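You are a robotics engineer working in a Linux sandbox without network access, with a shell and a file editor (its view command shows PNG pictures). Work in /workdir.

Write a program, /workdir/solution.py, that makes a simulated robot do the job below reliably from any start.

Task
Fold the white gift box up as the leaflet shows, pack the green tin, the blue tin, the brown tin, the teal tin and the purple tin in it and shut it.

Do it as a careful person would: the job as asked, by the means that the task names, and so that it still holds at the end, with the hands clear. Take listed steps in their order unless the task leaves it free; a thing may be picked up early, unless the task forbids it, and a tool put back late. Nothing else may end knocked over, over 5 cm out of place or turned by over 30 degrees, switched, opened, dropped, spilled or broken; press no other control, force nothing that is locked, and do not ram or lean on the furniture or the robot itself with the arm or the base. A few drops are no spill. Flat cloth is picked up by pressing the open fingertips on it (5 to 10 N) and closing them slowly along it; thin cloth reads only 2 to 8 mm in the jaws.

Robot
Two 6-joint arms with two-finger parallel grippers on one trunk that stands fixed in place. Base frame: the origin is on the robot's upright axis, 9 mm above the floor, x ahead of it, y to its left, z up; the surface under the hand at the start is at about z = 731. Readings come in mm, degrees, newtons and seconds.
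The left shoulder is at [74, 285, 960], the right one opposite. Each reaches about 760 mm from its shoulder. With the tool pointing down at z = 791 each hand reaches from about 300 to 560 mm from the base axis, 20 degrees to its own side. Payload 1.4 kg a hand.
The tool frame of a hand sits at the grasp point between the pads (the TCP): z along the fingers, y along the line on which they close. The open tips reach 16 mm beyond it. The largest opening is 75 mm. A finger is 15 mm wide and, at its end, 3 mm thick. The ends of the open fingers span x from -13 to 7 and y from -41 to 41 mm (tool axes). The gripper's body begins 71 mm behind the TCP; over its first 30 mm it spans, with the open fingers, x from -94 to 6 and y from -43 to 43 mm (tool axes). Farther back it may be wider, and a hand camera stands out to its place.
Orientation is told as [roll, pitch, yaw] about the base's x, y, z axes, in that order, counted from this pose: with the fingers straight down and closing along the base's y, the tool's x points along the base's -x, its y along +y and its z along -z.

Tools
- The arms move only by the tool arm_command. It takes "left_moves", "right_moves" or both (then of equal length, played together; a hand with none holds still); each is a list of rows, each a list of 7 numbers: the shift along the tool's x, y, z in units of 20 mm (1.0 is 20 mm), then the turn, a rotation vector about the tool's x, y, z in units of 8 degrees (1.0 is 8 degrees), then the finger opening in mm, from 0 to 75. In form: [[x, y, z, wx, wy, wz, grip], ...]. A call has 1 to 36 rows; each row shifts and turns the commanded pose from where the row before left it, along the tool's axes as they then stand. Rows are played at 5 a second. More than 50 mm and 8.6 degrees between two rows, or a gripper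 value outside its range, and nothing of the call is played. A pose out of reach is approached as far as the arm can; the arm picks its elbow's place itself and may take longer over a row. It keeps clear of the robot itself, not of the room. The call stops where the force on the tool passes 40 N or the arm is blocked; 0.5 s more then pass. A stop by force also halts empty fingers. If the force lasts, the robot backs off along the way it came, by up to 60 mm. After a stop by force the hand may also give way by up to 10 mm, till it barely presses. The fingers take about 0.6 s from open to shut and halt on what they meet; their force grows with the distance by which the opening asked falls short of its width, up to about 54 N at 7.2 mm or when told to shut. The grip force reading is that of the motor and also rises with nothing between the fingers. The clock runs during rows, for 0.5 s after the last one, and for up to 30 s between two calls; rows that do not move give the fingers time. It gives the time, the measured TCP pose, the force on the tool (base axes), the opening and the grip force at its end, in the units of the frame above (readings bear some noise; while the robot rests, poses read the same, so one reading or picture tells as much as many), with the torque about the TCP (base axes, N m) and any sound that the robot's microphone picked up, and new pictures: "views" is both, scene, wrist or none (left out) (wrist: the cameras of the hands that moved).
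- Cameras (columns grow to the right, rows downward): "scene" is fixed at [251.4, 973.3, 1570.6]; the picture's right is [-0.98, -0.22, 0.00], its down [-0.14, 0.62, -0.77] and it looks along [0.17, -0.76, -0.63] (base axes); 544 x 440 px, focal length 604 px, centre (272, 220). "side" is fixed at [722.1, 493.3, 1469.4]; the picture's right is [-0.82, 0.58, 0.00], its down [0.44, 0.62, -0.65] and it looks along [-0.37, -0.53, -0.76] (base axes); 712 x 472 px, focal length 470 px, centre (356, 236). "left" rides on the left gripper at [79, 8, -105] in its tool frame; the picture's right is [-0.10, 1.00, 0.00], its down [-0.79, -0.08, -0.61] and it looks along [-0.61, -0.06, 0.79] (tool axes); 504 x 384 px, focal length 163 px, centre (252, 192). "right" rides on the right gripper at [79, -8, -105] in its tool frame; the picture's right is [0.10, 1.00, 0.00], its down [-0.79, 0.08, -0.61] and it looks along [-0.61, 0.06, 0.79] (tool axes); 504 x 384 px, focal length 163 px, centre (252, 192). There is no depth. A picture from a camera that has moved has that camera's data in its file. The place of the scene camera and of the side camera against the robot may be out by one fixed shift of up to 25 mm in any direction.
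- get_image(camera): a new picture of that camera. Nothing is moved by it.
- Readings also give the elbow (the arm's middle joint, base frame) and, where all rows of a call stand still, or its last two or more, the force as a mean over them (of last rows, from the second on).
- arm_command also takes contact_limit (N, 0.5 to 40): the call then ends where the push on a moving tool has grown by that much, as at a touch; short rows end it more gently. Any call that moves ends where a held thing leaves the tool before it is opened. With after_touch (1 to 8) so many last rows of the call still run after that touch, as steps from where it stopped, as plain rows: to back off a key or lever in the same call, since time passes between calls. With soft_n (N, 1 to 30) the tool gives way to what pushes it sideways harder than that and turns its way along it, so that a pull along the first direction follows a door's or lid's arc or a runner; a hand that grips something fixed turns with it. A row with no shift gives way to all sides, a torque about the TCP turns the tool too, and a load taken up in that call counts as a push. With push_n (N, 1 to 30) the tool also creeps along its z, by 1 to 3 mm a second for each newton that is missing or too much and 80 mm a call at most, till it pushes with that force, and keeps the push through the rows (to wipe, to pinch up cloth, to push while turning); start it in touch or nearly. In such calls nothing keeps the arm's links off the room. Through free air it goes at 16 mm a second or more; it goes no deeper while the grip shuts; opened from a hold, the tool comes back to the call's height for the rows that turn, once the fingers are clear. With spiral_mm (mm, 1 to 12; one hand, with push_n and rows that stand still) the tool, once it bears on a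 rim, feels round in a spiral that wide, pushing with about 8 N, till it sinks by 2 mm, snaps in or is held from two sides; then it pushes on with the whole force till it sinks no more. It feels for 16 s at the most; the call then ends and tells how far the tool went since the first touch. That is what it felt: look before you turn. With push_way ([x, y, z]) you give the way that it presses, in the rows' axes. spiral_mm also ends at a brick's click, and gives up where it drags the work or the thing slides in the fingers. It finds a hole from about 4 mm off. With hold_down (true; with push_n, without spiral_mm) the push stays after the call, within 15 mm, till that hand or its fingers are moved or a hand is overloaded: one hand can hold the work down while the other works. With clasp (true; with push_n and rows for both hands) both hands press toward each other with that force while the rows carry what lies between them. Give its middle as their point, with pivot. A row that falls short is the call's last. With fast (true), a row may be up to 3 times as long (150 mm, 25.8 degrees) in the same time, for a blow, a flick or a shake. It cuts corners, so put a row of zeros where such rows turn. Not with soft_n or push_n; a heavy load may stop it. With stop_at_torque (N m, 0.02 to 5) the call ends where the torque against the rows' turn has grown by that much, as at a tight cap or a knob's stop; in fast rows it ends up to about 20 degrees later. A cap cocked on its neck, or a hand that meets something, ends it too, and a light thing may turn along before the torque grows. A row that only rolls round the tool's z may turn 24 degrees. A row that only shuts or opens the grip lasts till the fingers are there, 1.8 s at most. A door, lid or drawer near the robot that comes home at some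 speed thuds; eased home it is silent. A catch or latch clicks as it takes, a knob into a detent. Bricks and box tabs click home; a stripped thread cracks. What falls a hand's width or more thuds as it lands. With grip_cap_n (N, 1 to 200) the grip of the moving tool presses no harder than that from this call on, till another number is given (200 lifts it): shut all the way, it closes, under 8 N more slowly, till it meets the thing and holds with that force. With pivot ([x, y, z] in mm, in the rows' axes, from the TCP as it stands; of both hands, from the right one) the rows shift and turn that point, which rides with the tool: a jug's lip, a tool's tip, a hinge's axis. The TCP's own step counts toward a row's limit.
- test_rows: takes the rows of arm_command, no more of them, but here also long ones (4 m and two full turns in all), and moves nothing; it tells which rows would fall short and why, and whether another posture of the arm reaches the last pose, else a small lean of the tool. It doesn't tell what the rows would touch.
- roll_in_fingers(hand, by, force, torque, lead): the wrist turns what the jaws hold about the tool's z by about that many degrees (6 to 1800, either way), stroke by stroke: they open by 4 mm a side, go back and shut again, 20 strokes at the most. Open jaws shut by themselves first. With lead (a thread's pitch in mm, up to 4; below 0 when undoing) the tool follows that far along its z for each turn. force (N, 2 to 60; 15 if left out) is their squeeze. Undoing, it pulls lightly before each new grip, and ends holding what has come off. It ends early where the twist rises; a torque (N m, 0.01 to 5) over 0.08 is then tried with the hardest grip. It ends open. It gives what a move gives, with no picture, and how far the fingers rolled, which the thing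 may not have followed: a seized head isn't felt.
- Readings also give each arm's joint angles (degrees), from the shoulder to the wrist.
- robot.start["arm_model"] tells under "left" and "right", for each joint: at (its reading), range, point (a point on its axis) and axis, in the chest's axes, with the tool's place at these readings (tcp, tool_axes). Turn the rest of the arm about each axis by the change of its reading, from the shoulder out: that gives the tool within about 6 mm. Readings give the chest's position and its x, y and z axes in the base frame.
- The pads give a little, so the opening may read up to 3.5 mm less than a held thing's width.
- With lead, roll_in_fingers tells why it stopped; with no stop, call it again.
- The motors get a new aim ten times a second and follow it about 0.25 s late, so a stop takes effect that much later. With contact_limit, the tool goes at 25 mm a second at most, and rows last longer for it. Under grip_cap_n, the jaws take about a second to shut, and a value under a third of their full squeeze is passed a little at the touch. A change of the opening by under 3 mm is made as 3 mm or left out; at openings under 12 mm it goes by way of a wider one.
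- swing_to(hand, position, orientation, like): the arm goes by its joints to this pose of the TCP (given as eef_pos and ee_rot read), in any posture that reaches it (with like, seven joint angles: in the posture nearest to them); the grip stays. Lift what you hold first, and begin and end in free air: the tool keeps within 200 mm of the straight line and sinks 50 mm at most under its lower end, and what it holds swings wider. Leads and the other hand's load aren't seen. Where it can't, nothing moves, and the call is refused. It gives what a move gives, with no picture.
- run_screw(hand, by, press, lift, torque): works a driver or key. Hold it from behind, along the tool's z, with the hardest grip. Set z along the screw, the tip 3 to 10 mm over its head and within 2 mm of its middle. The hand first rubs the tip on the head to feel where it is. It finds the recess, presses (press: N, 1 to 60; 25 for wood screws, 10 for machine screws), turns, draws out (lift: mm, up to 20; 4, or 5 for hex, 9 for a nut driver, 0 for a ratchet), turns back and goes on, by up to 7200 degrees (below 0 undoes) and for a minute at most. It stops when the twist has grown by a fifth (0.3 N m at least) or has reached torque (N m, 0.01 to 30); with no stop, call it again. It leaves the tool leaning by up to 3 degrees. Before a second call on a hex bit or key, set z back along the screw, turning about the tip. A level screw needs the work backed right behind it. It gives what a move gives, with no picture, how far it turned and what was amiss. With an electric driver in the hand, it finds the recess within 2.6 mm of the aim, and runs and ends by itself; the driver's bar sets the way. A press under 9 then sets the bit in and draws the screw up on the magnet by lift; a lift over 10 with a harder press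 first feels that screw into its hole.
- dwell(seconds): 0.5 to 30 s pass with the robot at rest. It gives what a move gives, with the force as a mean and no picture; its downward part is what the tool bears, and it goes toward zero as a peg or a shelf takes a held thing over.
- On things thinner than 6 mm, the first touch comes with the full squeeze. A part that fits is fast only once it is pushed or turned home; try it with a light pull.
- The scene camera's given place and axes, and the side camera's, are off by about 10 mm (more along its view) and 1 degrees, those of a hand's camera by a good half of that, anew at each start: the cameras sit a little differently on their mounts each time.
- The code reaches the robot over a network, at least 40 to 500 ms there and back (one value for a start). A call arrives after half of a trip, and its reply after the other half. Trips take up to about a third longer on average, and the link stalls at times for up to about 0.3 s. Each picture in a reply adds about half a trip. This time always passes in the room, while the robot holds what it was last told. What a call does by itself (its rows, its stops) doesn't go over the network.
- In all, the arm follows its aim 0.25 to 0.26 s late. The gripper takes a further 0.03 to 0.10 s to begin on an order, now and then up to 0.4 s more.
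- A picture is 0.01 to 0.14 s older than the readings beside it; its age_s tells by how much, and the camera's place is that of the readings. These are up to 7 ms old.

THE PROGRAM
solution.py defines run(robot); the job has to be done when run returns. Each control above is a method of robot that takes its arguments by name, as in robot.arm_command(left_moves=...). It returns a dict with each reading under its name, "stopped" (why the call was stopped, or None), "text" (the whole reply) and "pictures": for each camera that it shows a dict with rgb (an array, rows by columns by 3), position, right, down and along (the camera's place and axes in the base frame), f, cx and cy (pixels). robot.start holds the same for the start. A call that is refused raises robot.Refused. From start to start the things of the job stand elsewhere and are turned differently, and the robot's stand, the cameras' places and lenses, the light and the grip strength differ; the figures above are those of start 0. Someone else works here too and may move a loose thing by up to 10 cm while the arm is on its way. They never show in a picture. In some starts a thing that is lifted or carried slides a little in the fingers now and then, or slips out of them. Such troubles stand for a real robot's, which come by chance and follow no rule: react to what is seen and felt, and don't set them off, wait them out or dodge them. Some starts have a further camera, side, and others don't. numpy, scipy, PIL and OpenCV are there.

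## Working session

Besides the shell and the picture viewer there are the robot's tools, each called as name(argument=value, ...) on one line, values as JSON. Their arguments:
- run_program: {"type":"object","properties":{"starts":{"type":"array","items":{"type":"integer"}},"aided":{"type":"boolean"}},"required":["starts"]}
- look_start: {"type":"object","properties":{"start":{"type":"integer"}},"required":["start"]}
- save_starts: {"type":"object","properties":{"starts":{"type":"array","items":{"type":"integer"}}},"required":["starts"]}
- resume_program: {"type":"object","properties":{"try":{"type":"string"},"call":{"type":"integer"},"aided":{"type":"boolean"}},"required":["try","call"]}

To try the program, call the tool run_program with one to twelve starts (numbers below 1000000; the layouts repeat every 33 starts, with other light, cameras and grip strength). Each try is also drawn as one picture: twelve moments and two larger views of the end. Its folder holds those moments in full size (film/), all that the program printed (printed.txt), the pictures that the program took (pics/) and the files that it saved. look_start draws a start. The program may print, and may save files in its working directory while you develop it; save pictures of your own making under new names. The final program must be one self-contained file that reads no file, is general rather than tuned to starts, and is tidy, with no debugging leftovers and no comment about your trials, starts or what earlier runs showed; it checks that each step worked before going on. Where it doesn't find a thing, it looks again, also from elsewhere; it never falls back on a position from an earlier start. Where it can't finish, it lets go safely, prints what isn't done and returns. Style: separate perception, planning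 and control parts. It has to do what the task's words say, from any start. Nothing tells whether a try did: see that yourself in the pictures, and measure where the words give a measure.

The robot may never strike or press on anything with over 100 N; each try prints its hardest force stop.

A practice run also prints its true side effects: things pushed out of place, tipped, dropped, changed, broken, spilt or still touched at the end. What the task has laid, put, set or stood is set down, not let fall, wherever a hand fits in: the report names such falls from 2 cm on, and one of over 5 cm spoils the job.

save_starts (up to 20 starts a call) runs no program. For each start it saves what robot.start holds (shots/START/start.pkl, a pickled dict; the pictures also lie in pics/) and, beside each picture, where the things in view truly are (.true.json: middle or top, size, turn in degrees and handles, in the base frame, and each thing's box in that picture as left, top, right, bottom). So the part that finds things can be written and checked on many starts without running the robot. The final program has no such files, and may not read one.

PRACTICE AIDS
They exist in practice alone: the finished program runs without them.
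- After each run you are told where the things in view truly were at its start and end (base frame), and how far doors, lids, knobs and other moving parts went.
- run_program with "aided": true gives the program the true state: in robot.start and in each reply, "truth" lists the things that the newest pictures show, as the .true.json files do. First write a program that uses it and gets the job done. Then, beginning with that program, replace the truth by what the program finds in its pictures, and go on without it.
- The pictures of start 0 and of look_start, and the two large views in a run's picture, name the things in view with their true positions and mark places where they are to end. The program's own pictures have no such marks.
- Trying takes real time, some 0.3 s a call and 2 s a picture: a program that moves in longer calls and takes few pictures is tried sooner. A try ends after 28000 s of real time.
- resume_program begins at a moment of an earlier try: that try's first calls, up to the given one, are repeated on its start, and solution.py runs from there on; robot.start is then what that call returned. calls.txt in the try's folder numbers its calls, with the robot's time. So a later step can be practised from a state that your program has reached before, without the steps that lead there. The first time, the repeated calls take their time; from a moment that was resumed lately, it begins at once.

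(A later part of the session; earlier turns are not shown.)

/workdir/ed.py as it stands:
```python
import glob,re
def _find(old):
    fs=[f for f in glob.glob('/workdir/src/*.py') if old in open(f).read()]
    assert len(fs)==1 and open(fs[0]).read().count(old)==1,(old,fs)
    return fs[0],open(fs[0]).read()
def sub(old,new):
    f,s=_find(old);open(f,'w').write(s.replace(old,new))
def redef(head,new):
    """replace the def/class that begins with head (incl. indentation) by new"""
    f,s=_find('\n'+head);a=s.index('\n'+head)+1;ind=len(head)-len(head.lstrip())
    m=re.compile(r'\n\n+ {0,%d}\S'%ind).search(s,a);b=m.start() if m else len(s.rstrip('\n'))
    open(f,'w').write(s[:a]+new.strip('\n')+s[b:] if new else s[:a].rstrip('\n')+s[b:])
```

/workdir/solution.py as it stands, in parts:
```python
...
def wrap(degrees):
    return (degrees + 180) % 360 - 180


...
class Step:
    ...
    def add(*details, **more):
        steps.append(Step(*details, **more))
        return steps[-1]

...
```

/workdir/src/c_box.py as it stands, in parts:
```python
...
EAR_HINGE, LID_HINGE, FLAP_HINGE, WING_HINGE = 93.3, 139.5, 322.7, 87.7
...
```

```bash
cd /workdir && sed -n 1,215p src/e_strokes.py
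```

```text
# Strokes. Each function gives the options for the working hand and, where the box has to be
# held, for the other one. Card keeps only two thirds of a bend, so folds are overbent and held.

SET_TIME, SIDE_PUSH, SIDE_PLACES, HEM_LEAN = 10, 6.5, (-60, -30, 0, 30, 60), 42
OPPOSITE = {"side+": "side-", "side-": "side+"}
TIN_TURNS = (0, -40, 40, -80, 80)


def press_marks(point, spot, gap, force, clear_of=({},)):
    """Come down on a point and bear on it while the creases take these angles."""
    down = Mark(point, spot, gap, stride=5)
    return ([down.but(point=down.point + 18 * EZ, stride=15), down]
            + ending([down.but(force=-load * EZ) for load in (3, 6)], "feel" if point[2] == CARD else None)
            + [down.but(force=-load * EZ) for load in np.linspace(6, force, 4)[1:]]
            + [down.but(force=-force * EZ, angles=angles) for angles in clear_of])


def holds(points, gap, force, touching, clear_of=({},), facings=range(-120, 141, 20), cost=lambda x, y: 0.0):
    """Ways to pin a flat panel to the bench with the fingertips."""
    poses = attitudes(facings, (0, 20, 34, 42), (0,) if gap else (-25, -12, 0, 12, 25),
                      lambda _, pitch, roll: (np.hypot(pitch, 1.3 * roll) / 45) ** 4 + pitch / 300)
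    return [Option(press_marks((x, y, CARD), (5 if gap else 2, 0, FINGER_END), gap, force, clear_of), poses, touching,
                   cost(x, y), y=y, away=(0, 0, 72)) for x, y in points]


def tray_holds(force, clear_of=({},), cost=lambda x, y: 0.0):
    return holds(product((-45, 0, 45), (-45, -20, 10, 35)), 0, force, ["floor"], clear_of, range(-90, 121, 30), cost)


def out_of_line(choice, helper):
    return (abs(choice.y - helper.y) / 80) ** 3


def pad_options(script, axis, **details):
    """Strokes for the pad of the outer finger, with the jaws lying across a crease."""
    options = []
    for way in (1, -1):
        poses = attitudes(azimuth(way * axis) + vec(0, -9, 9), (0, 15, 30, 42), [-6 * way],
                          lambda facing, pitch, _: (pitch / 80) ** 2 + abs(facing - azimuth(way * axis)) / 15)
        side = np.sign(poses[0][0][:, 1] @ np.cross(EZ, axis))
        options.append(Option(script(side), poses, script=partial(script, side), **details))
    return options


def landing(at):
    """Come down beside an edge and feel for the bench; `at` gives the mark for a height and a downward force."""
    return ([at(12, 0).but(stride=15, then="settle"), at(5, 0), at(0, 0),
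             at(0, 3), at(0, 6).but(then="feel"), at(0, 3)])


def edge_lift(pivot, axis, length, push, top, side, skew=0.0):
    """Press a pad against an edge that lies flat and raise it by friction, which leaves a crease
    bent a little: enough for a finger to get under its panel afterwards."""
    def at(radius, angle, inward=0.0, upward=0.0, above=0.0):
        out, up = turn(axis, angle) @ np.cross(EZ, axis), turn(axis, angle) @ EZ
        return Mark(pivot + radius * out + above * EZ, finger_spot(side, 70, 6), 70,
                    inward * (skew / 245 * EY - out) + upward * up)

    angles = np.r_[1, np.linspace(3, top, int(length * np.radians(top) / 12) + 4)]
    return (landing(lambda above, down: at(length + 14, 0, 0, -down, above))
            + [at(length + 6, 0, 1, -3), at(length, 0, push / 2, -3)]
            + [at(length, 0, push, -down) for down in (3, 3, 3, 2.5, 2, 1.5, 1, 0.5, 0, 0)]
            + ending([at(length, angle, push, 200 / length * min(1, angle / 12)) for angle in angles], 2 * SET_TIME)
            + [at(length, angle, 0.7 * push) for angle in angles[:1:-2]]
            + [at(length + 14, 3), at(length + 14, 3, above=60)])


def side_mark(name, y, side, skew, angle, force=0.0, out=0.0, above=0.0, down=0.0):
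    """The outer finger's pad against a side wall."""
    panel = PANELS[name]
    outward = np.cross(EZ, panel.axis)
    lap, gap = np.interp(angle, (30, 80), (9, 13)), np.interp(angle, (30, 90), (65, 25))
    edge = turn(panel.axis, angle) @ ((43.5 - lap * (angle >= 90)) * outward - 1.5 * EZ) - lap * (angle < 90) * EZ
    point = np.maximum(panel.hinge + y * EY + edge, (-1e3, -1e3, 0)) + out * outward + above * EZ
    way = turn(panel.axis, np.interp(angle, (75, 105, 145), (75, 125, 149))) @ EZ
    return Mark(point, finger_spot(side, gap, 6), gap, angles={name: angle},
                force=force * (way + skew / 200 * EY) - down * EZ)


def pinch_lift(name, y, *_):
    """Pinch a side wall that stands and lift the floor by it about the opposite crease."""
    panel = PANELS[name]

    def at(tilt, gap=CARD, above=0.0):
        foot = panel.hinge * (-1, 1, 1) + turn(panel.axis, tilt) @ (panel.hinge * (2, 0, 0))
        return Mark(foot + (0, y, 24 + above), (4, 0, FINGER_END), gap, min(1, tilt / 12) * turn(panel.axis, tilt) @ EZ,
                    shut=gap == CARD, angles={name: 84})

    tilts = np.linspace(0, 50, 9)
    return ([at(0, 60).but(then="settle")] + [at(0, gap) for gap in (40, 25, 15, 8)] + ending([at(0)] * 3, "gripped")
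            + ending([at(tilt) for tilt in tilts], SET_TIME) + [at(tilt) for tilt in tilts[::-1]]
            + [at(0, 70)] * 2 + [at(0, 70, 50)])


def loosen_side(name, angles):
    """Pin a side wall and tilt the rest of the blank up about its crease."""
    panel, opposite = PANELS[name], OPPOSITE[name]
    options = [option for y in SIDE_PLACES for option in pad_options(
        partial(pinch_lift, opposite, y) if angles[opposite] > 40 else
        partial(edge_lift, vec(panel.hinge[0], y, 0), -panel.axis, 226.5, 8.5, 32), -panel.axis, y=y)]
    return options, holds([(np.sign(panel.hinge[0]) * 110, y) for y in SIDE_PLACES], 20, 20, PANELS,
                          facings=(-120, -90, -60, -30, 30, 60, 90, 120), cost=lambda x, y: (y / 150) ** 2), out_of_line


def raise_side(name, angles):
    """Sweep a side wall in over the floor as far as it goes.
    One that has been bent before yields more easily at first."""
    first, goal = angles[name], 145

    def push(angle):
        share = np.interp(first, (20, 50), (1, 0.3)) + (angle - first) / (0.5 * first + 13)
        return SIDE_PUSH * min(1, share) + 1.5 * (angle > 125)

    def script(y, side, skew=0.0):
        at = partial(side_mark, name, y, side, skew)
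        down = 1.5 * (at(first).point[2] < 2)
        return (landing(partial(at, first, 0, 14))[:6 if down else 3]
                + [at(first, push(first) * share, down=down) for share in (0.15, 0.5, 1)]
                + ending([at(angle, push(angle)) for angle in np.linspace(first, goal, 13)[1:]], 2 * SET_TIME)
                + [at(*row) for row in np.linspace((goal, SIDE_PUSH), (110, 0), 6)]
                + [at(100, above=above) for above in (10, 25, 50)])

    options = [option for y in SIDE_PLACES for option in pad_options(partial(script, y), PANELS[name].axis, y=y)]
    low = angles[OPPOSITE[name]] < 30
    points = product(-np.sign(PANELS[name].hinge[0]) * (vec(78) if low else vec(62, 48)), SIDE_PLACES)
    return options, holds(points, 20, 20, ["floor"] + [OPPOSITE[name]] * int(low), [{name: 90}],
                          (-120, -90, -60, -40, 40, 60, 90, 120)), out_of_line


def fold_ear(name, angles, goal=135):
    """Push an ear round with the shut fingertips."""
    panel, first = PANELS[name], max(angles[name], 0)
    across, along = np.sign(panel.hinge[:2])

    def at(angle, force=0.0, out=0.0, above=0.0):
        frame = panel_frames({**angles, name: angle})[name]
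        point, face = apply(frame, panel.hinge + 39 * np.cross(EZ, panel.axis) - 1.5 * EZ), frame[:3, 2]
        point[2] = np.interp(angle, (20, 70), (10, 20)) + above
        return Mark(point - out * face, TIPS, 0, force * face, angles={name: angle}, against=face)

    marks = ([at(first, out=12).but(stride=15)] + ending([at(angle, 1) for angle in np.linspace(first, goal, 12)], 8)
             + [at(angle) for angle in np.linspace(goal, 65, 6)] + [at(65, above=55)])
    turns, costs = attitudes(along * np.arange(15, 136, 15), (15, 0, -15, -30),
                             cost=lambda facing, pitch, _: (pitch / 50) ** 2 + ((abs(facing) - 90) / 100) ** 2)
    poses = np.concatenate([turn(EY, across * lean) @ turns for lean in (0, 15)]), np.r_[costs + 0.3, costs]
    if angles["front"] > 10:
        return [Option(marks, poses)], tray_holds(16)
    return [Option(marks, poses)], holds(product((-40, 0), (-160, -115, 0, 115, 160)), 60, 16,
                                         ["floor", "front", "rim", "inner", "back", "lid"],
                                         cost=lambda x, y: abs(y + 115 * along) / 600 + abs(x) / 400)


def wall_grips(angles):
    """Ways to pinch a side wall, best the one that leans more, stand it upright and bear on the floor.
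    The wall's end then stops the front wall."""
    def script(name, y):
        panel, first = PANELS[name], angles[name]

        def at(angle, gap=CARD, down=0.0, above=0.0):
            swing = turn(panel.axis, angle - 90)
            return Mark(panel.hinge + swing @ (0, y, CARD / 2 + above), (4, 0, FINGER_END), gap, -down * EZ,
                        swing=swing, shut=gap == CARD, angles={name: angle}, stride=20)

        return ([at(first, 45, 0, 14).but(then="settle"), at(first, 28, 0, 9), at(first, 15, 0, 4), at(first, 8)]
                + ending([at(first, 8, 3), at(first, 8, 3), at(first, CARD, 3), at(first, CARD, 3)], "gripped")
                + [at(89, CARD, down) for down in (3, 8, 13, 18)])

    poses = attitudes((-90, 90), (0, 15, 30, 42))
    return [Option(script(name, y), poses, ["floor", name],
                   np.clip((angles[name] - angles[opposite] - 2) / 4, 0, 1.2), hover=85,
                   bends={name: 89}, x=PANELS[name].hinge[0])
            for name, opposite in OPPOSITE.items() for y in (0, 25, 45, 60)]


def hem_options(script, angles):
    """Strokes with the jaws lying across the front wall, each on the side that the other hand grips."""
    options = [Option(script(x, side),
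                      attitudes([facing], (0, 10, 20, 32), cost=lambda _, pitch, __: (pitch / 60) ** 2),
                      hover=90, x=x) for x in (-50, -20, 20, 50) for facing, side in ((0, -1), (180, 1))]
    return options, wall_grips(angles), lambda choice, helper: (abs(choice.x - helper.x) / 85) ** 10


def raise_front(angles):
    """While the other hand tilts the box, get the outer finger under the front wall and sweep it up against the ears.
    Then push again near the free edge, which starts the crease of the wall's top."""
    def script(x, side):
        def at(front, force=0.0, out=0.0, tilted=0.0, support=1.0, lap=27, rim=0):
            bent = dict(front=front, rim=max(rim, angles["rim"]), inner=angles["inner"] + 9 * bool(rim))
            pad = turn(EX, -max(sum(bent.values()), 90 - HEM_LEAN))
            tilt = about((-np.sign(x) * HALF_WIDTH, 0, 0), -x * EY, tilted * np.degrees(25 / (HALF_WIDTH + abs(x))))
            return Mark(apply(panel_frames(bent)["inner"], (x, -187, 0)) + lap * pad[:, 1] - out * EY,
                        finger_spot(side, OPEN, 4), OPEN, force * pad[:, 2], swing=turn(EX, HEM_LEAN),
                        angles=bent, carry=tilt, support=support, stride=12)

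        first, second = angles["front"], max(angles["front"], 16)
        tilted = (second - first) / 16
        marks = [at(second, 0, 36, 0, 0).but(then="settle"), at(first, 0, 34, tilted, 0).but(then=1)]
        marks += [at(first + share * (second - first), 2.5 * share * tilted, 0, tilted * (1 - share), 0)
                  for share in np.linspace(0, 1, 5)]
        marks += [at(second, 2.5 * tilted, support=support) for support in (0.2, 0.5, 1)]
        marks += [at(front, 3) for front in np.linspace(second, 90, 8)[1:]]
        marks += [at(70, 1.5), at(50), at(50, out=10), at(50, out=10, lap=9).but(then="settle")]
        marks += [at(front, force, lap=9) for front, force in np.linspace((52, 0), (90, 2.5), 5)]
        marks += ending([at(90, 5.5, lap=9, rim=rim) for rim in np.linspace(12, 58, 6)], SET_TIME)
        return marks + [at(front, force, out, lap=9, rim=rim) for front, force, out, rim in
                        ((85, 2.5, 0, 45), (68, 1, 0, 35), (52, 0, 0, 25), (52, 0, 20, 25))]

    return hem_options(script, angles)


def bend_rim(angles):
    """Pinch the inner wall, lean it in and lay the front wall down under it. That bends the wall's top
    well past square, without which it would spring the tabs out of their slots."""
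```

```bash
cd /workdir && cat src/*.py | grep -v '# DEV' > solution.py && python3 -m py_compile solution.py && wc solution.py && awk 'length>120{print FILENAME": "FNR}' solution.py; python3 -m pyflakes solution.py 2>&1 | head; grep -n -i -E 'truth|open\(|pickle|print\(|trial|debug|todo|start [0-9]|earlier run|np\.load|imwrite' solution.py; python3 - <<'E'
import ast,re,collections
s=open('/workdir/solution.py').read();t=ast.parse(s)
words=collections.Counter(re.findall(r'[A-Za-z_][A-Za-z_0-9]*',s))
names=set()
for n in ast.walk(t):
    if isinstance(n,(ast.FunctionDef,ast.ClassDef)): names.add(n.name)
    elif isinstance(n,ast.Name) and isinstance(n.ctx,ast.Store): names.add(n.id)
    elif isinstance(n,ast.Attribute) and isinstance(n.ctx,ast.Store): names.add(n.attr)
    elif isinstance(n,ast.arg): names.add(n.arg)
    elif isinstance(n,ast.alias): names.add(n.asname or n.name)
print('used once:',[n for n in names if words[n]<2])
E
grep -n '^#' solution.py; sed -n 1,32p solution.py
```

```text
  2720  17407 146255 solution.py
python3.13: No module named pyflakes
760:    def rate_angles(self, view, trials):
761:        """How well a picture's edges and colours bear out each trial, a dict of angles for some of the creases."""
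762:        hidden, trials = self.hidden(view), [{**self.angles(), **trial} for trial in trials]
763:        cover, shown = sum(view.silhouette(angles).astype(np.int16) for angles in trials), hidden == 0
764:        sure, possible = cover == len(trials), ndimage.maximum_filter(cover > 0, 5)
768:        outlines = (self._outline(view, hidden, view.in_box, angles.values()) for angles in trials)
771:                         for outline, angles in zip(outlines, trials)])
1065:        """Take from each list of trials the one that the pictures bear out best.
1070:        for trials in scans:
1071:            trials = [trial for trial in trials if showing < 2 or trial.get("lid", 0) < 80]
1072:            scores = sum(self.estimator.rate_angles(view, trials) for view in fitting or views)
1073:            for name, angle in trials[scores.argmax()].items():
2574:            print(f"{self.doing}: {trouble}")
2718:        print(f"Not done from {job.doing} on: {trouble}")
used once: ['EAR_HINGE', 'wrap']
25:# ---------------------------------------------------------------------------
26:# Geometry
27:# ---------------------------------------------------------------------------
128:# ---------------------------------------------------------------------------
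129:# Robot model
130:# ---------------------------------------------------------------------------
287:# ---------------------------------------------------------------------------
288:# Box model.  Box axes: origin on the bench under the middle of the floor,
289:# y from the front wall toward the lid, z up.
290:# ---------------------------------------------------------------------------
355:# ---------------------------------------------------------------------------
356:# Perception
357:# ---------------------------------------------------------------------------
1128:# ---------------------------------------------------------------------------
1129:# Planning
1130:# ---------------------------------------------------------------------------
1415:# Strokes. Each function gives the options for the working hand and, where the box has to be
1416:# held, for the other one. Card keeps only two thirds of a bend, so folds are overbent and held.
1921:# The order of the folds, and where the box and the tins have to be for them.
2211:# ---------------------------------------------------------------------------
2212:# Control
2213:# ---------------------------------------------------------------------------
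"""Folds a flat gift box up, packs five tins in it and shuts it.

Perception keeps one estimate of the box's place, its crease angles and the errors of the arms and cameras,
by fitting a jointed model of the blank to the pictures. Planning writes each fold as a stroke in the box's axes
and picks the hands, attitudes and ways for it. Control plays the strokes on the soft arms and checks each one.
Lengths are in mm, angles in degrees and forces in newtons.
"""
import re
from contextlib import suppress
from functools import partial
from itertools import accumulate, compress, product
from operator import itemgetter
from types import SimpleNamespace

import cv2
import numpy as np
from scipy import ndimage
from scipy.spatial.distance import cdist
from scipy.spatial.transform import Rotation

HANDS = ("left", "right")
EX, EY, EZ = np.eye(3)


# ---------------------------------------------------------------------------
# Geometry
# ---------------------------------------------------------------------------

def vec(*values):
    return np.array(values, float)
```

```bash
cd /workdir && cat src/d_seec.py && sed -n 135,300p src/e_tsteps.py
```

```text
POOR_FIT, GOOD_FIT = 0.38, 0.6


class Scene:
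    """What is known of the box, the tins and the bench, kept up to date from pictures."""

    def __init__(self, estimator):
        self.estimator, self.bench, self.surveyed = estimator, None, []
        self.loose, self.packed, self.on_edge, self.setbacks = {}, {}, {}, []

    def tin_places(self):
        """Where the tins' feet are, in base axes."""
        return {**self.loose, **{colour: apply(self.estimator.box(), spot) for colour, spot in self.packed.items()}}

    def tins(self, without=()):
        return [place for colour, place in self.tin_places().items() if colour not in without]

    def find_blank(self, views):
        """Search the whole bench for the flat blank; says whether it was there."""
        estimator = self.estimator
        estimator.reset(estimator.blocks["place"], (400, 100, 740, 0), (1, 1, 10, 1))
        score, slide = max((estimator.search(view, 290, 180) for view in views), key=lambda found: found[0])
        estimator.expect_shift(30, 6, estimator.box() @ slide)
        return score > 0.11

    def survey(self, views):
        """Take in pictures of the flat blank, and draw up the bench and the tins from all so far."""
        estimator = self.estimator
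        for view in sorted(views, key=lambda view: -estimator.search(view, 72, 12)[0]):
            if view.name in HANDS:
                estimator.see_fingers(view)
            score, slide = estimator.search(view, 72, 12)
            if score > 0.06 and estimator.see_box(view, slide) > 0.6:
                self.surveyed.append(view)
        self.loose = find_tins(estimator, self.surveyed, TIN_HUES, self._everywhere())
        self.bench = Bench(estimator, self.surveyed, self.loose.values())

    def follow_box(self, view, without=()):
        """Take in a picture of the box where it is thought to be; gives the share of edges that fit."""
        self.estimator.clutter = tin_spheres(self.tins())
        self.estimator.expect_shift(1.5, 0.7)
        view.fit = self.estimator.see_box(view, without=without)
        return view.fit

    def other_places(self, views, reach=120, swing=45, without=()):
        """The pictures that seem to show the box elsewhere, each with the pose that it suggests."""
        estimator, places = self.estimator, []
        estimator.clutter = tin_spheres(self.tins())
        for view in views:
            here = estimator.search(view, 0, 0, without)[0]
            there, slide = estimator.search(view, reach, swing, without)
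            if there > here + 0.1:
                places.append((view, estimator.box() @ slide))
        return places

    def find_box(self, views, without=()):
        """Take in several pictures of the box; says whether it was there.
        A new place that one picture suggests has to be borne out by the others."""
        estimator = self.estimator
        state, covariance = estimator.state, estimator.covariance

        def support(leading=None, box=None):
            estimator.state, estimator.covariance = state.copy(), covariance.copy()
            if leading:
                estimator.expect_shift(25, 6, box)
            for view in sorted(views, key=lambda view: view is not leading):
                self.follow_box(view, without)
            fits = np.array([view.fit if view.fit > GOOD_FIT else self.follow_box(view, without) for view in views])
            if leading and ((fits > GOOD_FIT).sum() < 2 or self.bench.room(box[:3, 3]) < 40):
                return -np.inf
            return np.nansum(fits - 0.5) - 0.1 * bool(leading)

        for search in ((120, 45, without), (264, 72)):
            places = self.other_places(views, *search)
            best = max([(), *places], key=lambda place: support(*place)) if places else ()
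            if support(*best) > 0:
                return True
            estimator.state, estimator.covariance = state, covariance
        return False

    def read_angles(self, views, scans):
        """Take from each list of trials the one that the pictures bear out best.
        The lid isn't down while packed tins show."""
        fitting = [view for view in views if view.fit > GOOD_FIT]
        showing = sum(find_tin(self.estimator, view, colour, apply(self.estimator.box(), spot), 8)[1] > 0.7
                      for view in views for colour, spot in self.packed.items())
        for trials in scans:
            trials = [trial for trial in trials if showing < 2 or trial.get("lid", 0) < 80]
            scores = sum(self.estimator.rate_angles(view, trials) for view in fitting or views)
            for name, angle in trials[scores.argmax()].items():
                self.estimator.expect_angle(name, angle, 3)
        for view in views:
            self.follow_box(view)

    def follow_tins(self, views):
        """Look for the loose tins that aren't where they were, and for those that are missing."""
        for colour in TIN_HUES:
            if colour in self.loose:
                if all(find_tin(self.estimator, view, colour, self.loose[colour], 16)[1] < 0.6 for view in views):
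                    self.sight_tin(views, colour, self.loose[colour] + square_grid(5, 135))
            elif colour not in self.packed:
                self.sight_tin(views, colour, self._everywhere())

    def sight_tin(self, views, colour, feet):
        """Look for a tin at the places of a square grid and note where it is; says whether it was seen."""
        vacant = self.bench.inset(feet) > 15
        for other in self.tins([colour]):
            vacant &= np.linalg.norm((feet - other) * (1, 1, 2), axis=1) > 1.4 * TIN_RADIUS
        found = find_tins(self.estimator, views, [colour], feet, vacant)
        if found:
            self.note_tin(colour, found[colour])
        return bool(found)

    def examine_tin(self, view, colour):
        """Note how a tin lies in a close picture; says whether that is as it was thought to."""
        place, before, label = self.tin_places()[colour], self.on_edge.pop(colour, 0 * EZ), 0 * EZ
        foot, tilt = tin_posture(self.estimator, view, colour, place, -0.03 if before.any() else 0.04)
        if tilt is not UPRIGHT:
            label = label_way(self.estimator, view, foot, tilt) + before @ tilt[:, 2] * tilt[:, 2]
            self.on_edge[colour] = label
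        same_level = abs(foot[2] - place[2]) < 10
        self.note_tin(colour, place if same_level and tilt is UPRIGHT else foot)
        return same_level and np.linalg.norm(unit(label) - unit(before)) < 0.3

    def note_tin(self, colour, place):
        """A tin counts as packed where it stands on one of the floor's spots, as missing with no place,
        and else as loose."""
        self.loose.pop(colour, None)
        self.packed.pop(colour, None)
        if place is not None:
            inside = apply(inverse(self.estimator.box()), place)
            if np.linalg.norm(TIN_SPOTS - inside, axis=1).min() < 11 and colour not in self.on_edge:
                self.packed[colour] = inside
            else:
                self.loose[colour] = place

    def _everywhere(self):
        return apply(self.estimator.box(), (60, -100, 0)) + square_grid(5, 460)


def tin_spheres(feet):
    return np.array([(*(foot + TIN_HEIGHT / 2 * EZ), TIN_RADIUS + 4) for foot in feet]).reshape(-1, 4)
        points = placed(at, points)
        room = np.minimum(bench.room(points), block_distance(points, *CHEST) - 10).min(1)
        return np.column_stack([room] + [np.linalg.norm(points - scene.loose[colour], axis=-1).min(1) - TIN_RADIUS
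                                         for colour in colours])

    shares = np.linspace(0, 1, 7)
    on_the_way = np.min([gaps(here + share * (places - here), body) for share in shares[1:]], 0)
    blocked = on_the_way < np.minimum(10, gaps(here[None], body) - 3)
    blocked[:, 1:] |= gaps(places, fingers)[:, 1:] < 10
    effort = 0.8 * blocked[:, 1:].sum(1) + np.linalg.norm((places - here) / (300, 300, 1, 120), axis=1)
    order, best = np.where(blocked[:, 0], np.inf, unsuited + 1.5 * effort), (np.inf, None)
    for tried in range(40):
        index = order.argmin()
        if np.isinf(order[index]) or best[0] < 0.8 + 0.2 * tried:
            break
        box, bent, total = pose(turn(EZ, places[index, 3]), places[index, :3]), angles, effort[index]
        moved = list(compress(colours, blocked[index, 1:]))
        for step, weight in zip(steps, [3] + [2 if len(steps) <= 4 else 0.5] * len(steps)):
            if total < best[0]:
                total += weight * max(0, step_cost(Planner(scene, moved, box, bent), step) - EASY)
                bent = {**bent, **step.leaves}
        if total < best[0]:
            with suppress(OutOfReach):
                total += max(0, box_move(Planner(scene, moved), box)[2] - EASY)
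                best = min(best, (total, index))
        order += 2 * np.exp(-(((places - places[index]) / (30, 50, 1, 11)) ** 2).sum(1))
        order[index] = np.inf
    if best[1] is None:
        raise OutOfReach("there is no better place for the box")
    goal = places[best[1]]
    swept = np.vstack([*placed(here + np.outer(shares, goal - here), body), *placed(goal[None], fingers)])
    return pose(turn(EZ, goal[3]), goal[:3]), list(compress(colours, blocked[best[1], 1:])), swept


def box_move(planner, goal):
    """The strokes that bring the box to a pose, and their cost. The flat blank follows two hands better than one."""
    slide = inverse(planner.box) @ goal
    if planner.angles["front"] >= 82:
        return planner.best_alone(carry_tray(slide))
    with suppress(OutOfReach):
        strokes = planner.best_pair(*(slide_blank(slide, places, 50, 6)
                                      for places in ((-165, -118, -50), (180, 240, 295))))
        if strokes[2] < FAIR + 1:
            return strokes
    choice = planner.best(slide_blank(slide, (-50, 0, 60), 70, 10))
    return choice, None, choice.cost + FAIR


def tin_parking(scene, colour, swept, near):
    """A stroke that sets a tin down on a free spot near a point, clear of the swept points."""
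    bench, planner = scene.bench, Planner(scene, [colour])
    spots = apply(bench.frame, square_grid(20, 600))
    spots = spots[(bench.inset(spots) > 40) & (bench.room(spots) > 42) & (spots[:, 0] > 220)]
    spots = spots[np.argsort(np.linalg.norm(spots - near, axis=1))]
    to_box = inverse(planner.box)
    for points, room in ((swept * (1, 1, 0), 60), (np.reshape(scene.tins(), (-1, 3)) * (1, 1, 0), 72)):
        spots = spots[np.linalg.norm(spots[:, None] * (1, 1, 0) - points, axis=-1).min(1) > room]
    carry = partial(right_tin, to_box[:3, :3] @ unit(scene.on_edge[colour])) if colour in scene.on_edge else carry_tin
    while len(spots):
        choices = planner.rank(carry(*apply(to_box, [scene.loose[colour], spots[0]]), planner.angles["side+"] > 45),
                               keep=1)
        if choices and choices[0].cost < FAIR:
            return choices[0]
        spots = spots[np.linalg.norm(spots - spots[0], axis=1) > 50]
    raise OutOfReach(f"there is nowhere to put the {colour} tin")


def free_spots(packed):
    """The spots of the floor that are left, each shifted as little as the tins beside it call for."""
    spots = []
    for spot in TIN_SPOTS:
        near = spot + square_grid(2, 8)
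        for taken in packed.values():
            near = near[np.linalg.norm(near - taken, axis=1) > 2 * TIN_RADIUS + 7]
        if len(near):
            spots.append(near[np.linalg.norm(near - spot, axis=1).argmin()])
    return spots


def tin_drag(scene, colour):
    """A stroke that draws a tin over bare bench toward an arm and away from the chest
    or, within the box, onto a free spot."""
    def remoteness(place):
        return (min(np.linalg.norm((place - arm.base)[:2]) for arm in planner.arms.values())
                + 2.5 * max(0, CLEAR_OF_CHEST - place[0]))

    planner, start, options = Planner(scene, [colour]), scene.loose[colour], []
    inside = apply(inverse(planner.box), start)
    if np.abs(inside).max() < HALF_WIDTH:
        shifts = [(spot - inside) * (1, 1, 0) for spot in free_spots(scene.packed)]
        return planner.best([option for shift in shifts
                             for option in drag_tin(inside, shift, np.linalg.norm(shift) / 30)])
    hindrances = np.vstack([planner.tins, np.c_[apply(planner.box, square_grid(48, 96)), np.full(25, 15)]])
    for direction, length in product(range(0, 360, 10), (45, 90)):
        shift = length * heading(direction)
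        way = start + np.outer(np.linspace(0, 1, 9), shift)
        room = np.minimum(scene.bench.room(way), sphere_gaps(way[:, None], vec(0), hindrances))
        gain = remoteness(start) - remoteness(way[-1])
        if gain > 0 and room.min() > min(TIN_RADIUS + 8, room[0] - 3) and scene.bench.inset(way[-1]) > 40:
            options += drag_tin(inside, shift @ planner.box[:3, :3],
                                (90 - gain) / 40 + np.exp((TIN_RADIUS - room[-1]) / 25))
    return planner.best(options)


def tin_packing(scene, colour):
    """A stroke that sets a tin on a free spot of the floor. Where there is none, one that first sets it
    on its bottom in front of the box, or else one that draws it to where it can be gripped."""
    planner = Planner(scene, [colour])
    start = apply(inverse(planner.box), scene.loose[colour])
    spots = [] if colour in scene.on_edge else free_spots(scene.packed)
    choices = planner.rank([option for spot in spots for option in carry_tin(start, spot, True)], keep=1)
    choices = [choice for choice in choices if choice.cost < FAIR + 2 * (np.linalg.norm(start - HANDY_SPOT) < 60)]
    if choices:
        return min(choices, key=lambda choice: choice.cost + (choice.goal[0] + choice.goal[1] / 2) / 150)
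    with suppress(OutOfReach):
        body = apply(planner.box, box_body(scene.estimator.edges, planner.angles))
        return tin_parking(scene, colour, body, apply(planner.box, HANDY_SPOT))
    return tin_drag(scene, colour)


def tin_lookout(scene, colour):
    """Where a hand's camera has a close view of a tin."""
    planner, place = Planner(scene), np.maximum(scene.loose[colour], (CLEAR_OF_CHEST, -np.inf, 0))
    over = Mark(apply(inverse(planner.box), place + 100 * EZ), TIPS, OPEN)
    return planner.best([Option([over], attitudes(range(-120, 121, 15), (0, 15, 30, 42)), (), script=None)])


def lookouts(planner, target, spots):
    """Options that put the fingertips on one of these spots (base axes, the first preferred)
    with a point in clear view of the hand's camera."""
    options, to_box = [], inverse(planner.box)
    for spot in spots:
        sight = target - spot
        facing, pitch = azimuth(sight), np.clip(azimuth((120 - sight[2], np.hypot(*sight[:2]) + 80)) - 25, 0, 30)
        poses = attitudes(facing * vec(1, 0.7, 0.3), pitch * vec(1, 0.5, 0),
                          cost=lambda f, p, _: abs(f - facing) / 80 + (pitch - p) / 40)
        options.append(Option([Mark(apply(to_box, spot), TIPS, OPEN, swing=to_box[:3, :3])], poses, (),
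                              np.linalg.norm(spot - spots[0]) / 150))
    return options


def resting_place(planner, hand, eyes, others):
    """Where a hand waits: aside, with the box in view, and hiding little of it from the fixed cameras."""
    side = 1 if hand == "left" else -1
    spots = [vec(x, side * y + 20, planner.box[2, 3] + height) for height in (240, 330)
             for x, y in [*product((330, 270, 390), (390, 460, 310)), (200, 560), (130, 580)]]
    corners = np.vstack([apply(planner.box @ frame, PANELS[name].outline)
                         for name, frame in panel_frames(planner.angles).items()])

    def cost(choice):
        centres, radii = planner.arms[hand].hull(choice.tools[-1], OPEN)
        return choice.cost + 12 * np.mean([behind_spheres(unit(corners - eye), centres - eye, radii) for eye in eyes])

    choices = planner.rank(lookouts(planner, apply(planner.box, (0, 15 + 75 * side, 0)), spots), [hand], others, keep=2)
    if not choices:
        raise Trouble(f"the {hand} hand has nowhere to wait")
    return min(choices, key=cost)
```

```bash
cd /workdir && grep -n -B1 -A2 -E 'EAR_HINGE|def wrap' src/*.py; grep -n 'wrap(' exp/harness.py *.py | grep -v -E '^(solution|final)' | head -3; grep -n -i 'guess' src/*.py | head
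```

```text
src/a_geom.py-101-
src/a_geom.py:102:def wrap(degrees):
src/a_geom.py-103-    return (degrees + 180) % 360 - 180
src/a_geom.py-104-
--
src/c_box.py-8-HALF_WIDTH, HALF_DEPTH, WALL = 91.5, 96.5, 43.0
src/c_box.py:9:EAR_HINGE, LID_HINGE, FLAP_HINGE, WING_HINGE = 93.3, 139.5, 322.7, 87.7
src/c_box.py-10-
src/c_box.py-11-
```

```bash
cd /workdir && cat > /tmp/e.py <<'E'
exec(open('/workdir/ed.py').read())
sub('''def wrap(degrees):
    return (degrees + 180) % 360 - 180


''','')
sub('EAR_HINGE, LID_HINGE, FLAP_HINGE, WING_HINGE = 93.3, 139.5, 322.7, 87.7','LID_HINGE, FLAP_HINGE, WING_HINGE = 139.5, 322.7, 87.7')
E
python3 /tmp/e.py && sed -i -E 's/\btrials\b/guesses/g; s/\btrial\b/guess/g' src/*.py && cat src/*.py | grep -v '# DEV' > solution.py && python3 -m py_compile solution.py && python3 -c "import solution" && awk 'length>120{print FNR": "$0}' solution.py; grep -n guess solution.py; sed -n 1,68p src/c_box.py
```

```text
756:    def rate_angles(self, view, guesses):
757:        """How well a picture's edges and colours bear out each guess, a dict of angles for some of the creases."""
758:        hidden, guesses = self.hidden(view), [{**self.angles(), **guess} for guess in guesses]
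759:        cover, shown = sum(view.silhouette(angles).astype(np.int16) for angles in guesses), hidden == 0
760:        sure, possible = cover == len(guesses), ndimage.maximum_filter(cover > 0, 5)
764:        outlines = (self._outline(view, hidden, view.in_box, angles.values()) for angles in guesses)
767:                         for outline, angles in zip(outlines, guesses)])
1061:        """Take from each list of guesses the one that the pictures bear out best.
1066:        for guesses in scans:
1067:            guesses = [guess for guess in guesses if showing < 2 or guess.get("lid", 0) < 80]
1068:            scores = sum(self.estimator.rate_angles(view, guesses) for view in fitting or views)
1069:            for name, angle in guesses[scores.argmax()].items():

# ---------------------------------------------------------------------------
# Box model.  Box axes: origin on the bench under the middle of the floor,
# y from the front wall toward the lid, z up.
# ---------------------------------------------------------------------------

CARD = 3.0
HALF_WIDTH, HALF_DEPTH, WALL = 91.5, 96.5, 43.0
LID_HINGE, FLAP_HINGE, WING_HINGE = 139.5, 322.7, 87.7


class Panel:
    """A stiff piece of the blank. Its outline runs anticlockwise as it lies flat;
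    the last edge (last corner to first) is the crease that joins it to its parent."""

    def __init__(self, parent, outline, free_edges):
        self.parent = parent
        self.outline = np.array([(x, y, CARD / 2) for x, y in outline])
        self.free_edges = free_edges
        self.hinge = (self.outline[0] + self.outline[-1]) / 2
        self.axis = unit(self.outline[0] - self.outline[-1])

    def mirrored(self, parent):
        last = len(self.outline) - 2
        return Panel(parent, [(-x, y) for x, y, _ in self.outline[::-1]], [last - i for i in self.free_edges])


def both_halves(half):
    return half + [(-x, y) for x, y in half[::-1]]


def cut_blank():
    side = Panel("floor", [(91.5, -93.3), (135, -93.3), (135, 93.3), (91.5, 93.3)], [1])
    front_ear = Panel("side+", [(95.2, -93.3), (95.2, -149.3), (123, -149.3), (133.4, -129.5), (133.4, -93.3)],
                      [0, 1, 2, 3])
    back_ear = Panel("side+", [(133.4, 93.3), (133.4, 124), (123.3, 144), (95.2, 144), (95.2, 93.3)], [0, 1, 2, 3])
    wing = Panel("lid", [(87.7, 145), (102, 152.5), (113, 165), (123.3, 184), (123.3, 304), (87.7, 319)],
                 [0, 1, 2, 3, 4])
    return {
        "floor": Panel(None, both_halves([(91.5, -96.5), (91.5, 96.5)]), []),
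        "side+": side, "side-": side.mirrored("floor"),
        "front ear+": front_ear, "front ear-": front_ear.mirrored("side-"),
        "back ear+": back_ear, "back ear-": back_ear.mirrored("side-"),
        "front": Panel("floor", both_halves([(-93.3, -96.5), (-93.3, -139.5)]), [0, 2]),
        "rim": Panel("front", both_halves([(-89.5, -139.5), (-89.5, -146.3)]), [0, 2]),
        "inner": Panel("rim", both_halves([(-89.5, -146.3), (-87.3, -187), (-68, -187), (-66, -190.3), (-35, -190.3),
                                           (-33, -187)]), [0, 1, 3, 5, 7, 9, 10]),
        "back": Panel("floor", both_halves([(91.5, 96.5), (91.5, 139.5)]), [0, 2]),
        "lid": Panel("back", both_halves([(87.7, 139.5), (87.7, 322.7)]), []),
        "wing+": wing, "wing-": wing.mirrored("lid"),
        "flap": Panel("lid", both_halves([(83, 322.7), (71, 358)]), [0, 1, 2]),
    }


PANELS = cut_blank()
CREASES = [name for name in PANELS if name != "floor"]
LID_OUTLINE = np.vstack([PANELS[name].outline for name in ("wing+", "wing-", "flap")])
SLOTS = [(-69, -32, -92.2, -87.8), (32, 69, -92.2, -87.8)]


def panel_frames(angles):
    """Where each panel of the flat blank has gone, given the crease angles."""
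    frames = {"floor": np.eye(4)}
    for name in CREASES:
        panel = PANELS[name]
        frames[name] = frames[panel.parent] @ about(panel.hinge, panel.axis, angles.get(name, 0.0))
    return frames
```

```bash
cd /workdir && cp solution.py final_135.py && rm -rf src_bak_135 && cp -r src src_bak_135 && for s in 32 405 408 410 411 416 417 418 421 427; do ls -d runs/*_start$s 2>/dev/null; done; md5sum solution.py
```

```text
5cb6856269ee528b8b12e3594a51620d  solution.py
```

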